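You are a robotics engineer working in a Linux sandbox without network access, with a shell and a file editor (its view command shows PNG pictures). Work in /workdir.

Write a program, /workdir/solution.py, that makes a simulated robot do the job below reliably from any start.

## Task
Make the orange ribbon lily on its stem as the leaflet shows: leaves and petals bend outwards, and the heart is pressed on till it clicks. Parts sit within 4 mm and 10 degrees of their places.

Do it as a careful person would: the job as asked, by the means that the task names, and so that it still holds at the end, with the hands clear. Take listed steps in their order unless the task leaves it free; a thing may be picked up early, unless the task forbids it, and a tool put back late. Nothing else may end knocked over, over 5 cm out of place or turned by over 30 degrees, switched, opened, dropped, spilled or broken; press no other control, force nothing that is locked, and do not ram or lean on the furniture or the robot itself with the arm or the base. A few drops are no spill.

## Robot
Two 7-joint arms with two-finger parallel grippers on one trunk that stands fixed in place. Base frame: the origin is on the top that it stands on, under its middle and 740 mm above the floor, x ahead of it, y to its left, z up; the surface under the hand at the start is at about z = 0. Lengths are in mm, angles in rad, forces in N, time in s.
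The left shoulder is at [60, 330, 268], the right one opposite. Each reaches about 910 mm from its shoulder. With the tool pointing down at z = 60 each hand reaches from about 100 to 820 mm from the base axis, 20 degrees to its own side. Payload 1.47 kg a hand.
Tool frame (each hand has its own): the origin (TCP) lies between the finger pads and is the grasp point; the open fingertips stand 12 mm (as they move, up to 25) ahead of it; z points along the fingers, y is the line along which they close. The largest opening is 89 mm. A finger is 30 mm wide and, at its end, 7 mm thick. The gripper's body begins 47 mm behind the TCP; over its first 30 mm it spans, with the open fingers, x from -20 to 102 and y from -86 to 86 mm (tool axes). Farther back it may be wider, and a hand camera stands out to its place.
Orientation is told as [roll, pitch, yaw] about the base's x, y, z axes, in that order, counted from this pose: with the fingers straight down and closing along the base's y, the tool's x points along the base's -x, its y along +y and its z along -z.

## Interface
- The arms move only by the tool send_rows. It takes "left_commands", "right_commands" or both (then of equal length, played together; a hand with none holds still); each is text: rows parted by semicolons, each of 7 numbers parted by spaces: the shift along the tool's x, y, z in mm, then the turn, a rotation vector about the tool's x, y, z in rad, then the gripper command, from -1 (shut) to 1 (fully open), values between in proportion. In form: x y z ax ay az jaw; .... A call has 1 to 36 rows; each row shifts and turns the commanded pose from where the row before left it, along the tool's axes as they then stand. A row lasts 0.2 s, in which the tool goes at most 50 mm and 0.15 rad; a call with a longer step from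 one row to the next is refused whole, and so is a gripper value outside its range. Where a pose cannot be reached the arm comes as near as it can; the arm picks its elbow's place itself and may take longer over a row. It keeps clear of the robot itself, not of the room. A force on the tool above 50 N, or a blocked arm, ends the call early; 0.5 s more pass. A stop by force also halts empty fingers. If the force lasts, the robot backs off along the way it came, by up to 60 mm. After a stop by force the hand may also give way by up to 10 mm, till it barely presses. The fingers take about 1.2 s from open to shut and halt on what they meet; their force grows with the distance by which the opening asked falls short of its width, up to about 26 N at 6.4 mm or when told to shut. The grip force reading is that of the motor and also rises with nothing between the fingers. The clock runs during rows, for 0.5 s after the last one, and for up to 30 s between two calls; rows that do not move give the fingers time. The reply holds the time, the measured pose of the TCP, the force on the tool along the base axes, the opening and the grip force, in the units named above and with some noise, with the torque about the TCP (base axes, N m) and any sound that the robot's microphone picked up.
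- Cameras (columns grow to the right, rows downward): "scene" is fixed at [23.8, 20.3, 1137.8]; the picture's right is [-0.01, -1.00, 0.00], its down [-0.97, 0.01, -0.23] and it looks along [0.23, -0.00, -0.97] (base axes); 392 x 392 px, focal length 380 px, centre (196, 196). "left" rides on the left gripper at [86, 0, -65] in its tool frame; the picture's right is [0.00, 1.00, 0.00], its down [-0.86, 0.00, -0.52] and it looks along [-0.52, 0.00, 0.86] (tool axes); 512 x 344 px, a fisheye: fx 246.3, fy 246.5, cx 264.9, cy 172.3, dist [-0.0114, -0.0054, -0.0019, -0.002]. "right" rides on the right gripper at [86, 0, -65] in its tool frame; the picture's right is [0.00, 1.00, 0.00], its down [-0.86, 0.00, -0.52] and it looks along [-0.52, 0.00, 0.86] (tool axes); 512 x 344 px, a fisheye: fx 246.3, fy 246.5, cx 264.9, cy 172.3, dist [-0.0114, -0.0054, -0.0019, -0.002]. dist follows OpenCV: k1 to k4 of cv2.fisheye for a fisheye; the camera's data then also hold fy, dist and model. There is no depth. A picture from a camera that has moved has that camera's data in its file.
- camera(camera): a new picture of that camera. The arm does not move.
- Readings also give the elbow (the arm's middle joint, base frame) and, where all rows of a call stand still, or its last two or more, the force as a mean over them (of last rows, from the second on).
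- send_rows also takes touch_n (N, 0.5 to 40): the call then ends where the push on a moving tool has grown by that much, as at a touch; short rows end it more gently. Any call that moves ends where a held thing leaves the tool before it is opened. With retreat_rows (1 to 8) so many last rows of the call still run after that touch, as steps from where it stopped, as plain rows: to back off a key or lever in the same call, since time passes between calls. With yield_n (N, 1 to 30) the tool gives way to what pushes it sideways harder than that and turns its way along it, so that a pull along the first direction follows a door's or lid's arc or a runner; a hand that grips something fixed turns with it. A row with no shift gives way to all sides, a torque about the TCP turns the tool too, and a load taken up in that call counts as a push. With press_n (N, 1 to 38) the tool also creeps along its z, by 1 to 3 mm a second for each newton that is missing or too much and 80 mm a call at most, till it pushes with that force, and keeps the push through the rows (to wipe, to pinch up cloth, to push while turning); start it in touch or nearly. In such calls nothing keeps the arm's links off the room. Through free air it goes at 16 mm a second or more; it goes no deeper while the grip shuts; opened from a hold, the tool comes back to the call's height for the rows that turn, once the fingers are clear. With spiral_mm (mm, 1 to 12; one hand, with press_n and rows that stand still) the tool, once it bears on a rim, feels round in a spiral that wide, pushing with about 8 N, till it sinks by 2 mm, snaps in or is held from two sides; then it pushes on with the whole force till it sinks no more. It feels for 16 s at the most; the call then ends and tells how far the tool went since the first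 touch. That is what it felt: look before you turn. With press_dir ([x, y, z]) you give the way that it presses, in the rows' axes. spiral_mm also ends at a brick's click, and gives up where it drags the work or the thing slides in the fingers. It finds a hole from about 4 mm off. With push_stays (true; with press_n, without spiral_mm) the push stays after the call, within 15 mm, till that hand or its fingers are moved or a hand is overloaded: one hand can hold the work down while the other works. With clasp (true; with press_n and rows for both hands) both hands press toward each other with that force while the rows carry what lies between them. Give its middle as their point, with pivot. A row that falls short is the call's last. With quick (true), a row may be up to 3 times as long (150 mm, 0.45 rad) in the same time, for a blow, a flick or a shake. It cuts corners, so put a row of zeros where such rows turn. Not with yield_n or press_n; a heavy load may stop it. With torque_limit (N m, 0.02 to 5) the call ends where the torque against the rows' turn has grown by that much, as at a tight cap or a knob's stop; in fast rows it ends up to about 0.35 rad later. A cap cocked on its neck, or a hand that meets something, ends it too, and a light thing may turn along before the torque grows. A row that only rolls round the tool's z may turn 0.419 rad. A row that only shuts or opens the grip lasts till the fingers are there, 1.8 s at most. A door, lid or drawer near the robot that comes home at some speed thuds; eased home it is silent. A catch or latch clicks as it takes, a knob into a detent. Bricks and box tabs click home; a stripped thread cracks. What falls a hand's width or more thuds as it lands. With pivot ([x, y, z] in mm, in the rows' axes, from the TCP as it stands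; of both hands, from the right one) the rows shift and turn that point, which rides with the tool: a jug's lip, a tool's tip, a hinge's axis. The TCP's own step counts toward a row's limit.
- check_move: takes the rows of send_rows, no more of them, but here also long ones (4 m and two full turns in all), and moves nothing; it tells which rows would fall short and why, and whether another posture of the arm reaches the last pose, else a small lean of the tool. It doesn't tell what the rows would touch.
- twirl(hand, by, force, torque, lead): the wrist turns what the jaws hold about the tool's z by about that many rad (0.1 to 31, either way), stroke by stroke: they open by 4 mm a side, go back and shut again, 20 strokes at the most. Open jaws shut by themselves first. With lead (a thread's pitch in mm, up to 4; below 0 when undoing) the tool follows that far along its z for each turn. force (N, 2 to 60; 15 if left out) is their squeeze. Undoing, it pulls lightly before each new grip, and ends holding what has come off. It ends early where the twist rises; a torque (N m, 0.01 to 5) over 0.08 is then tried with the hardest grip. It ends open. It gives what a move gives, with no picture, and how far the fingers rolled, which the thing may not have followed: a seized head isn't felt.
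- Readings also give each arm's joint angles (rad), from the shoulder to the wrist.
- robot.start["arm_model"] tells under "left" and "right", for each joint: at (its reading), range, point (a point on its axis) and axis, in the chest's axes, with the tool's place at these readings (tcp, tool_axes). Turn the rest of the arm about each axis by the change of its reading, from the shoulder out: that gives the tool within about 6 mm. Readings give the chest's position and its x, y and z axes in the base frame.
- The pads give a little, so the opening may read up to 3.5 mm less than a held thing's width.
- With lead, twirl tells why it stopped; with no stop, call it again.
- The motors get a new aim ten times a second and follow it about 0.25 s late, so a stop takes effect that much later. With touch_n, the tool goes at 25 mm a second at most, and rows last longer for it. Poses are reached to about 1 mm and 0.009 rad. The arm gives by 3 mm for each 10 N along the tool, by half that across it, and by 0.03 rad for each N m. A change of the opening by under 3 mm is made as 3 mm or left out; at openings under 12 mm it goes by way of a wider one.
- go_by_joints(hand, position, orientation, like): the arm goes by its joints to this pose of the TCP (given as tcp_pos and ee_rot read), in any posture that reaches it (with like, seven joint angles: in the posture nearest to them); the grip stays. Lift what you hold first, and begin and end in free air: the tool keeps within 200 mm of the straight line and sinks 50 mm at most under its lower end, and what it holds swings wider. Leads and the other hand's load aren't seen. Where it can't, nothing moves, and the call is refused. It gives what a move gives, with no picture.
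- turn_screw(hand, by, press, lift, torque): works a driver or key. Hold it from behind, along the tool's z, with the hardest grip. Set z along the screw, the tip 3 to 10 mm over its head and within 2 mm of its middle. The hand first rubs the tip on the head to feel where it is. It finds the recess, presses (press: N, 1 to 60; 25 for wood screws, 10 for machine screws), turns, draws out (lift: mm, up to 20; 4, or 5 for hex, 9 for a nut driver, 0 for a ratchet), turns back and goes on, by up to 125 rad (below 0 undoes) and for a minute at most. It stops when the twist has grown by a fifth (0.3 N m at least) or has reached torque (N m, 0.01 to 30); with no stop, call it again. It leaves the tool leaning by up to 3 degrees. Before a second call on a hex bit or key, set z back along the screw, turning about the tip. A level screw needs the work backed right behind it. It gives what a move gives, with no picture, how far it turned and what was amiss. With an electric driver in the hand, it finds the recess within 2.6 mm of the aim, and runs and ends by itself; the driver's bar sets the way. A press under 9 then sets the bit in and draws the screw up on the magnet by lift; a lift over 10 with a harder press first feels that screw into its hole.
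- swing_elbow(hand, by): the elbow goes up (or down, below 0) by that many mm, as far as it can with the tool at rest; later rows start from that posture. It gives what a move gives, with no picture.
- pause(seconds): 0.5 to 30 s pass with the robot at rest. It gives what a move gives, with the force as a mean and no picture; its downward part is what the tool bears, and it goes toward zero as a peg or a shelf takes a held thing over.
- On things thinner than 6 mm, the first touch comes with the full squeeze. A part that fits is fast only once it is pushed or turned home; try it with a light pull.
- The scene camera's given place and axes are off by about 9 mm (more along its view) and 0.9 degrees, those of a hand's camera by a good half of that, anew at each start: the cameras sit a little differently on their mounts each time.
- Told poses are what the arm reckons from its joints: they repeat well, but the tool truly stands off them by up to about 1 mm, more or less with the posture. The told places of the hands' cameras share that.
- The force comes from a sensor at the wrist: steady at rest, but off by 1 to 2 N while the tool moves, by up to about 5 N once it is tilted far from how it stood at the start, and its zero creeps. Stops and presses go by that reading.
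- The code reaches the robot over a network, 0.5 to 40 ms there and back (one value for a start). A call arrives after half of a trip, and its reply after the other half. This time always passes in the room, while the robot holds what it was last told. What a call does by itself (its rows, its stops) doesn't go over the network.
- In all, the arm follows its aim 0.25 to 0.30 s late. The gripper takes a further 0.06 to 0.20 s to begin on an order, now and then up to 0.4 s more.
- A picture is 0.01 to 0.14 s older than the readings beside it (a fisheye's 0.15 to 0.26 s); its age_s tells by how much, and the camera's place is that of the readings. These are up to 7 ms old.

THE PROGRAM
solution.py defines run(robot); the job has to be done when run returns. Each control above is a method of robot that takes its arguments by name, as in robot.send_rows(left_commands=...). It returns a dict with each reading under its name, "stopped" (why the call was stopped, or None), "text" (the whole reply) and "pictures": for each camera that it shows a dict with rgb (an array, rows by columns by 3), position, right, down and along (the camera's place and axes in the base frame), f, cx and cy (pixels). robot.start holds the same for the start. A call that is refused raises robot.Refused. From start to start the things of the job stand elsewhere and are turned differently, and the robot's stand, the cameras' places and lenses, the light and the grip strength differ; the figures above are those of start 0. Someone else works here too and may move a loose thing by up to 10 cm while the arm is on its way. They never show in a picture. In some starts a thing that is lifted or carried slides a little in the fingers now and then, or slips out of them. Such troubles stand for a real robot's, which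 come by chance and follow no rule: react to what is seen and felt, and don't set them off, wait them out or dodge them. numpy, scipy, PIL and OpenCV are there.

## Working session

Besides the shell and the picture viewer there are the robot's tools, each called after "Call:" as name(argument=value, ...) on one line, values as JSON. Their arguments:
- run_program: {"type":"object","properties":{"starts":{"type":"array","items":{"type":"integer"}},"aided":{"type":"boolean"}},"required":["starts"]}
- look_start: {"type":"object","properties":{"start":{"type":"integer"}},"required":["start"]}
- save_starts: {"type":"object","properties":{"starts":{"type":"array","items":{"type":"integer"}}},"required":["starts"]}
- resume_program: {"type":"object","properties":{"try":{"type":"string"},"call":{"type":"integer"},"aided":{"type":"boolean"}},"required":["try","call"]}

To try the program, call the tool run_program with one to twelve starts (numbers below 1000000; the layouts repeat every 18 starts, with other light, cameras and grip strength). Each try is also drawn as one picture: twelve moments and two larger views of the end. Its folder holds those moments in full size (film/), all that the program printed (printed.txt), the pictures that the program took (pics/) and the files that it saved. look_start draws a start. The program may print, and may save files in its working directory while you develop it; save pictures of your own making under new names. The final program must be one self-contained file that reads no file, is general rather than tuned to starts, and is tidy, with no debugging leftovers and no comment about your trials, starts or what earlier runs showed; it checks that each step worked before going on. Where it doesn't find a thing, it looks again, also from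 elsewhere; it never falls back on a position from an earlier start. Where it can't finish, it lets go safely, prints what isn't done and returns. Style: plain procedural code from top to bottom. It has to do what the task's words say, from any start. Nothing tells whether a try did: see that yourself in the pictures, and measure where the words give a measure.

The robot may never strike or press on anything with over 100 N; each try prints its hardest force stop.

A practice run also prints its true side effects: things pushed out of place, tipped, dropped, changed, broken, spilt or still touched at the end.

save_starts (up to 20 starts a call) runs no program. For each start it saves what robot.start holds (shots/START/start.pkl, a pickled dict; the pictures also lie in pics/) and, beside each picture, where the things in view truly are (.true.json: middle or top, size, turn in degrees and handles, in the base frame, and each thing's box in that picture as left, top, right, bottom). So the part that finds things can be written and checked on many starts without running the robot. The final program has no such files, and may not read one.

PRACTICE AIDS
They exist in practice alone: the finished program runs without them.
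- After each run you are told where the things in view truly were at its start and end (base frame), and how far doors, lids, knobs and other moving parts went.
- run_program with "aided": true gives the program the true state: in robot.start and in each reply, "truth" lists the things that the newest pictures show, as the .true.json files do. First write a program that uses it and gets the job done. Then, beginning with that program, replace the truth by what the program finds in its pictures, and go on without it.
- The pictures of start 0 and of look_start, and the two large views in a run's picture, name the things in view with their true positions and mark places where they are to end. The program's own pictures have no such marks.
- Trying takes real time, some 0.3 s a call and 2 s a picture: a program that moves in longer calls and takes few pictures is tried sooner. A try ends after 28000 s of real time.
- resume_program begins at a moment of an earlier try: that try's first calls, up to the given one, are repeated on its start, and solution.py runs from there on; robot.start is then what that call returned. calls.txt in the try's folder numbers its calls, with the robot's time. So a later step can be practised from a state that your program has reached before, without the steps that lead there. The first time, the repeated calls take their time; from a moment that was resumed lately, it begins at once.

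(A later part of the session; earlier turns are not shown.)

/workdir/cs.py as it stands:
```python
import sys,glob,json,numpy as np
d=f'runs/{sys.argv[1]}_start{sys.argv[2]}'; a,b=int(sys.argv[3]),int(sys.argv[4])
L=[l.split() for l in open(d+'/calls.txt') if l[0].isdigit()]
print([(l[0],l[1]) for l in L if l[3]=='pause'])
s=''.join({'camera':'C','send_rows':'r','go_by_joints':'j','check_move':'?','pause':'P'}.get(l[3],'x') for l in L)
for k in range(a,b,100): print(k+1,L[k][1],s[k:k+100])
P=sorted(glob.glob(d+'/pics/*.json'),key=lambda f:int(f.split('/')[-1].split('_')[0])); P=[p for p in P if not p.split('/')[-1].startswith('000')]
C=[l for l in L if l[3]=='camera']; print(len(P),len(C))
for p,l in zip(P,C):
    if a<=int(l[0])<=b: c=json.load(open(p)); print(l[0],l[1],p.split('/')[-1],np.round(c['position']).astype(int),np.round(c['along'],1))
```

View /workdir/v/b.png

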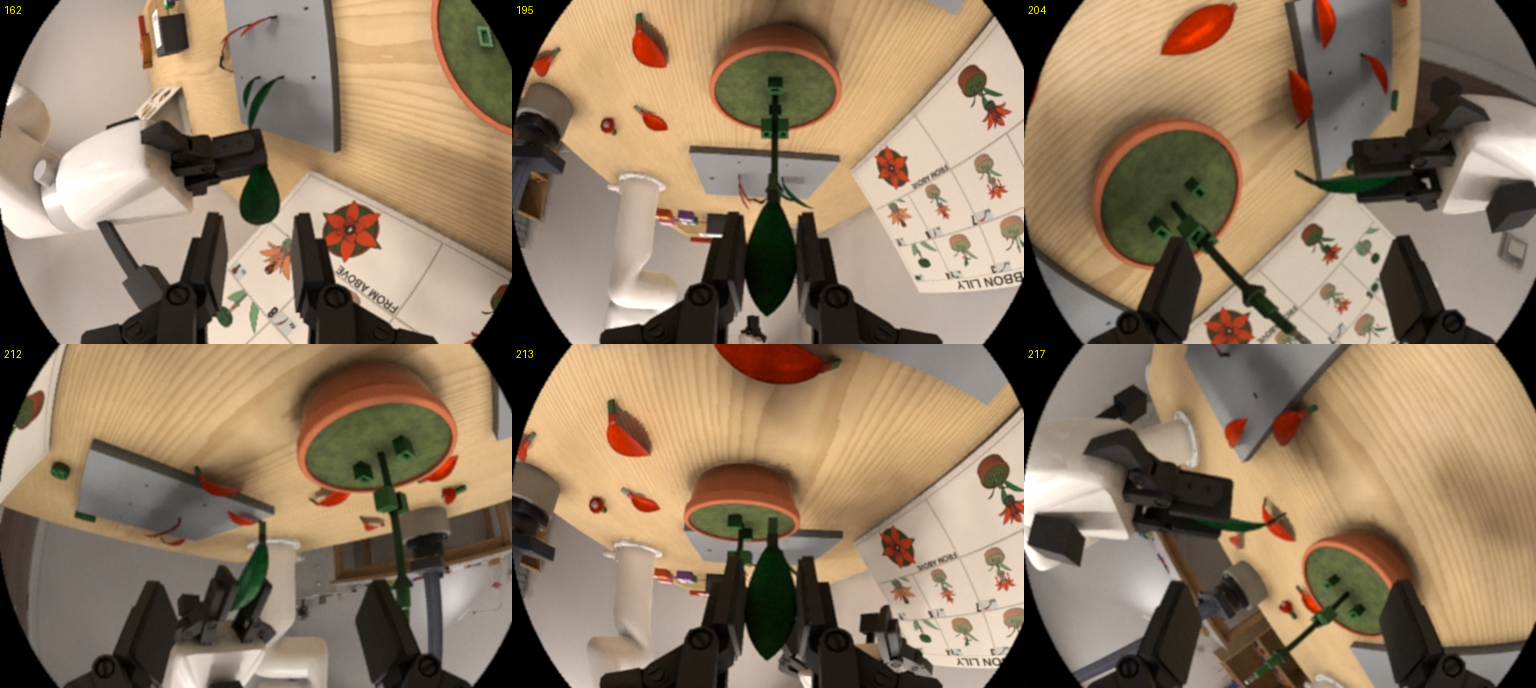

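View /workdir/v/a.png

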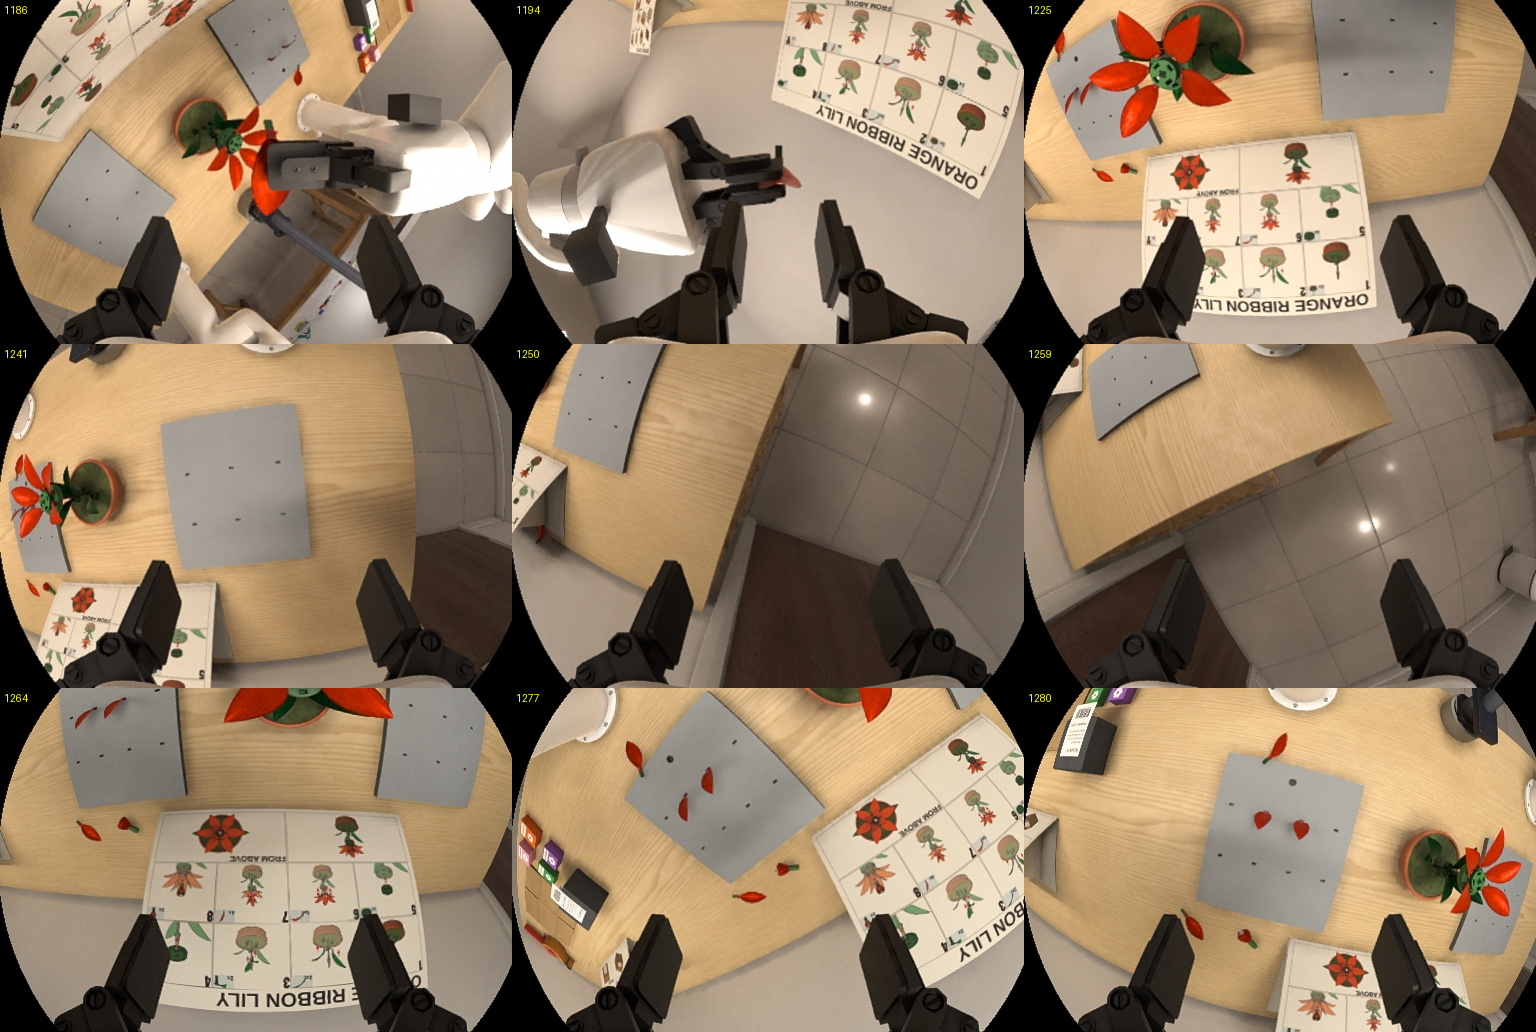

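```bash
cd /workdir && python -c "
from PIL import Image
Image.open('runs/043_start73/pics/1250_left.png').crop((0,110,130,240)).resize((520,520),Image.LANCZOS).save('v/b.png')"; python cs.py 042 68 900 1340 | head -90; python cs.py 042 68 440 470 | tail -8
```

```text
[('808', '1413.8'), ('1325', '2313.0')]
901 1564.4 rjjjjrrrrrrrrrrrrrrrrrrrrrrrrrrrrrrrrrrrrrrrrCCrjjrCrjrCrjrCjjjr?rjjjjjr?rjjjjjr?rjr?rrrrrrjjjrCjjrC
1001 1767.8 jrCjrCjrC?rCjrCjrCjjrCjjrCjrCjjrCjrjrCjrCjrCjrCjrCjrCjrCjrCjrCjrCjjrCjjrCjrrjrCjrCjrCjjrrjrCjjrCjjrC
1101 1953.0 jjrrjrCrjrCrjjjrC?rrCrrrrrrrrrjjjjjjjrrjrCrjjjjrCjjjrCrjjr?rCrrrrrrrrrjrjjjr?CrrjjrCjjrCC?rrrrrrrrrr
1201 2124.0 rrrrrrrrrrrrCCjjjjjrrjrCjjjrCrjjrCrjjjjr?rCrrrrrrrrrjjjjjjr?CrrjrCjjrCC?rjrrrrrrrrrrrrrrrrrrCCrjjrCj
1301 2274.3 rCjjrCjjr?rCrrrrrrrrrjjjPjjjjr?rjjrCjjrCrjjrCjr?rCrrrrrrrrrjjrrjjrCjjrCjjrCjjr?rCrrrrrrrrrjrjjr?Crrj
322 322
946 1619.6 1011_right.json [ 294 -546  445] [ 0.4 -0.3 -0.9]
947 1619.6 1012_left.json [422  48 202] [-0.9 -0.3 -0.2]
952 1636.9 1017_left.json [286 255 128] [-0.5  0.5 -0.7]
956 1642.2 1021_left.json [174 223 128] [ 0.2  0.7 -0.7]
960 1648.2 1025_left.json [204 381 169] [ 0.  -0.3 -1. ]
996 1757.0 1062_left.json [387  93 374] [ 0.6 -0.2 -0.8]
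1000 1763.3 1067_left.json [513  53 396] [-0.3  0.  -0.9]
1003 1768.9 1070_left.json [240 153 412] [ 0.1 -0.  -1. ]
1006 1776.2 1073_left.json [343 364 381] [ 0.1 -0.5 -0.9]
1009 1783.2 1076_left.json [337 202 385] [ 0.4  0.2 -0.9]
1012 1785.3 1079_left.json [302 309 402] [ 0.3 -0.  -1. ]
1015 1790.2 1082_left.json [492 372 399] [-0.3  0.1 -1. ]
1018 1793.6 1085_left.json [324 341 390] [-0.1  0.4 -0.9]
1022 1801.1 1089_left.json [274 588 404] [ 0.2  0.1 -1. ]
1026 1806.0 1093_left.json [328 663 381] [-0.2 -0.5 -0.9]
1029 1809.5 1096_left.json [338 616 399] [-0.3 -0.1 -1. ]
1033 1814.5 1100_left.json [198 612 400] [-0.   0.3 -1. ]
1038 1821.4 1105_right.json [338 -79 380] [ 0.5 -0.2 -0.8]
1041 1826.8 1108_right.json [436 -78 393] [-0.4  0.1 -0.9]
1044 1832.9 1111_right.json [ 266 -151  420] [ 0. -0. -1.]
1047 1839.7 1114_right.json [ 364 -347  378] [-0.1  0.6 -0.8]
1050 1845.6 1117_right.json [ 356 -149  376] [ 0.4 -0.5 -0.8]
1053 1848.9 1120_right.json [ 354 -353  413] [ 0.1 -0.  -1. ]
1056 1853.0 1123_right.json [ 455 -338  399] [-0.3 -0.2 -0.9]
1059 1857.0 1127_right.json [ 346 -379  408] [ 0.1 -0.2 -1. ]
1062 1864.4 1130_right.json [ 311 -614  403] [ 0.3  0.1 -1. ]
1065 1867.8 1133_right.json [ 264 -693  382] [ 0.2  0.5 -0.8]
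1069 1873.7 1137_right.json [ 323 -640  409] [-0.2 -0.1 -1. ]
1073 1877.5 1141_right.json [ 185 -610  409] [-0.1 -0.2 -1. ]
1079 1912.1 1147_left.json [267 210 246] [ 0.2 -0.8 -0.6]
1082 1916.1 1150_left.json [481 181 171] [-0.7 -0.7 -0.3]
1085 1920.7 1153_left.json [486 -80 248] [-0.7  0.4 -0.6]
1092 1933.9 1160_right.json [ 520 -106  181] [-0.8  0.5 -0.3]
1096 1939.9 1164_right.json [ 262 -177  260] [ 0.2  0.8 -0.6]
1100 1946.7 1168_right.json [123 -37 259] [ 0.8  0.2 -0.6]
1107 1962.0 1176_left.json [303 265 128] [-0.6  0.4 -0.7]
1111 1967.4 1180_left.json [173 209 128] [ 0.2  0.7 -0.7]
1117 1977.1 1186_left.json [302 380 128] [-0.6 -0.4 -0.7]
1121 1990.2 1190_left.json [267 412  90] [-0.5 -0.7 -0.5]
1142 2028.0 1214_right.json [442 -22 148] [0. 1. 0.]
1149 2040.2 1221_right.json [273 104 148] [1.  0.3 0. ]
1154 2050.2 1226_right.json [522  -2 145] [-0.5  0.9  0. ]
1161 2066.9 1234_right.json [322  58 219] [ 0.7  0.5 -0.5]
1178 2091.6 1252_right.json [ 322 -141  208] [-0.   1.   0.2]
1184 2102.4 1258_left.json [216  63 306] [ 0.6 -0.3 -0.8]
1188 2110.2 1262_left.json [456  77 270] [-0.7 -0.4 -0.6]
1189 2110.2 1263_right.json [ 323 -141  148] [-0.   1.   0.2]
1213 2137.9 1287_left.json [456  77 270] [-0.7 -0.4 -0.6]
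1214 2137.9 1288_right.json [ 330 -181  134] [-0.   1.   0.2]
1224 2155.0 1298_left.json [350 245 134] [-0.3 -0.6 -0.7]
1229 2162.2 1303_left.json [391  87 134] [-0.6  0.4 -0.7]
1234 2171.1 1309_left.json [174 143 135] [ 0.7  0.  -0.7]
1243 2185.0 1318_left.json [334 268 112] [-0.3 -0.7 -0.6]
1261 2211.9 1338_left.json [411  75 362] [-0.3 -0.2 -0.9]
1266 2226.2 1343_right.json [ 342 -156  229] [-0.   0.9 -0.3]
1270 2234.8 1347_right.json [477 -55 276] [-0.7  0.4 -0.6]
1271 2234.9 1348_left.json [411  75 302] [-0.3 -0.2 -0.9]
1293 2262.0 1370_right.json [ 294 -546  445] [ 0.4 -0.3 -0.9]
1294 2262.0 1371_left.json [398  69 320] [-0.3 -0.2 -0.9]
1299 2271.3 1376_left.json [476 430 129] [-0.7  0.2 -0.7]
1302 2274.3 1379_left.json [422 560 129] [-0.4 -0.6 -0.7]
1306 2280.8 1383_left.json [361 343 128] [-0.   0.7 -0.7]
1312 2289.5 1390_left.json [375 451 161] [-0.2  0.1 -1. ]
1336 2333.0 1416_left.json [453  40 149] [-0.3  0.4 -0.9]
1340 2338.2 1420_left.json [330 112 148] [ 0.5  0.  -0.9]
445 777.2 495_left.json [296 544 441] [ 0.4  0.3 -0.9]
446 777.3 496_right.json [446  19 244] [-0.5 -0.  -0.9]
453 797.4 504_left.json [553 237 138] [-0.6 -0.4 -0.7]
456 801.3 507_left.json [423 292 138] [ 0.2 -0.7 -0.7]
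459 805.3 510_left.json [533  96 137] [-0.5  0.5 -0.7]
464 833.2 516_left.json [383 120 372] [ 0.6 -0.1 -0.8]
467 839.1 519_left.json [489  78 400] [-0.3 -0.  -1. ]
470 844.9 522_left.json [165  95 408] [ 0.1 -0.1 -1. ]
```

View /workdir/v/b.png

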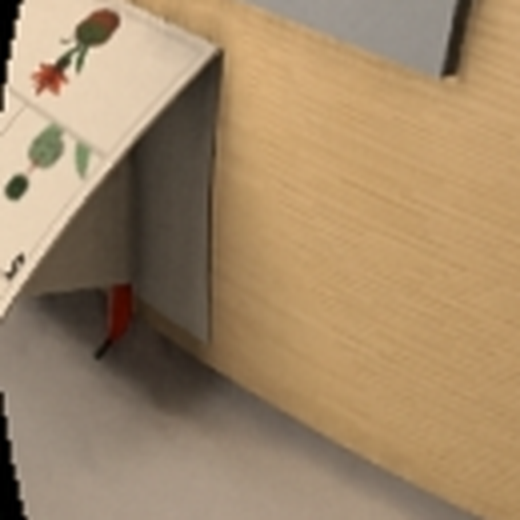

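```bash
cd /workdir && cmp solution.py sol042.py && echo identical && python -m py_compile solution.py && echo compiles && wc -l solution.py && grep -nE "open\(|pickle|np\.load|imread|imwrite|truth|\.save\(" solution.py | head
```

```text
identical
compiles
2643 solution.py
```

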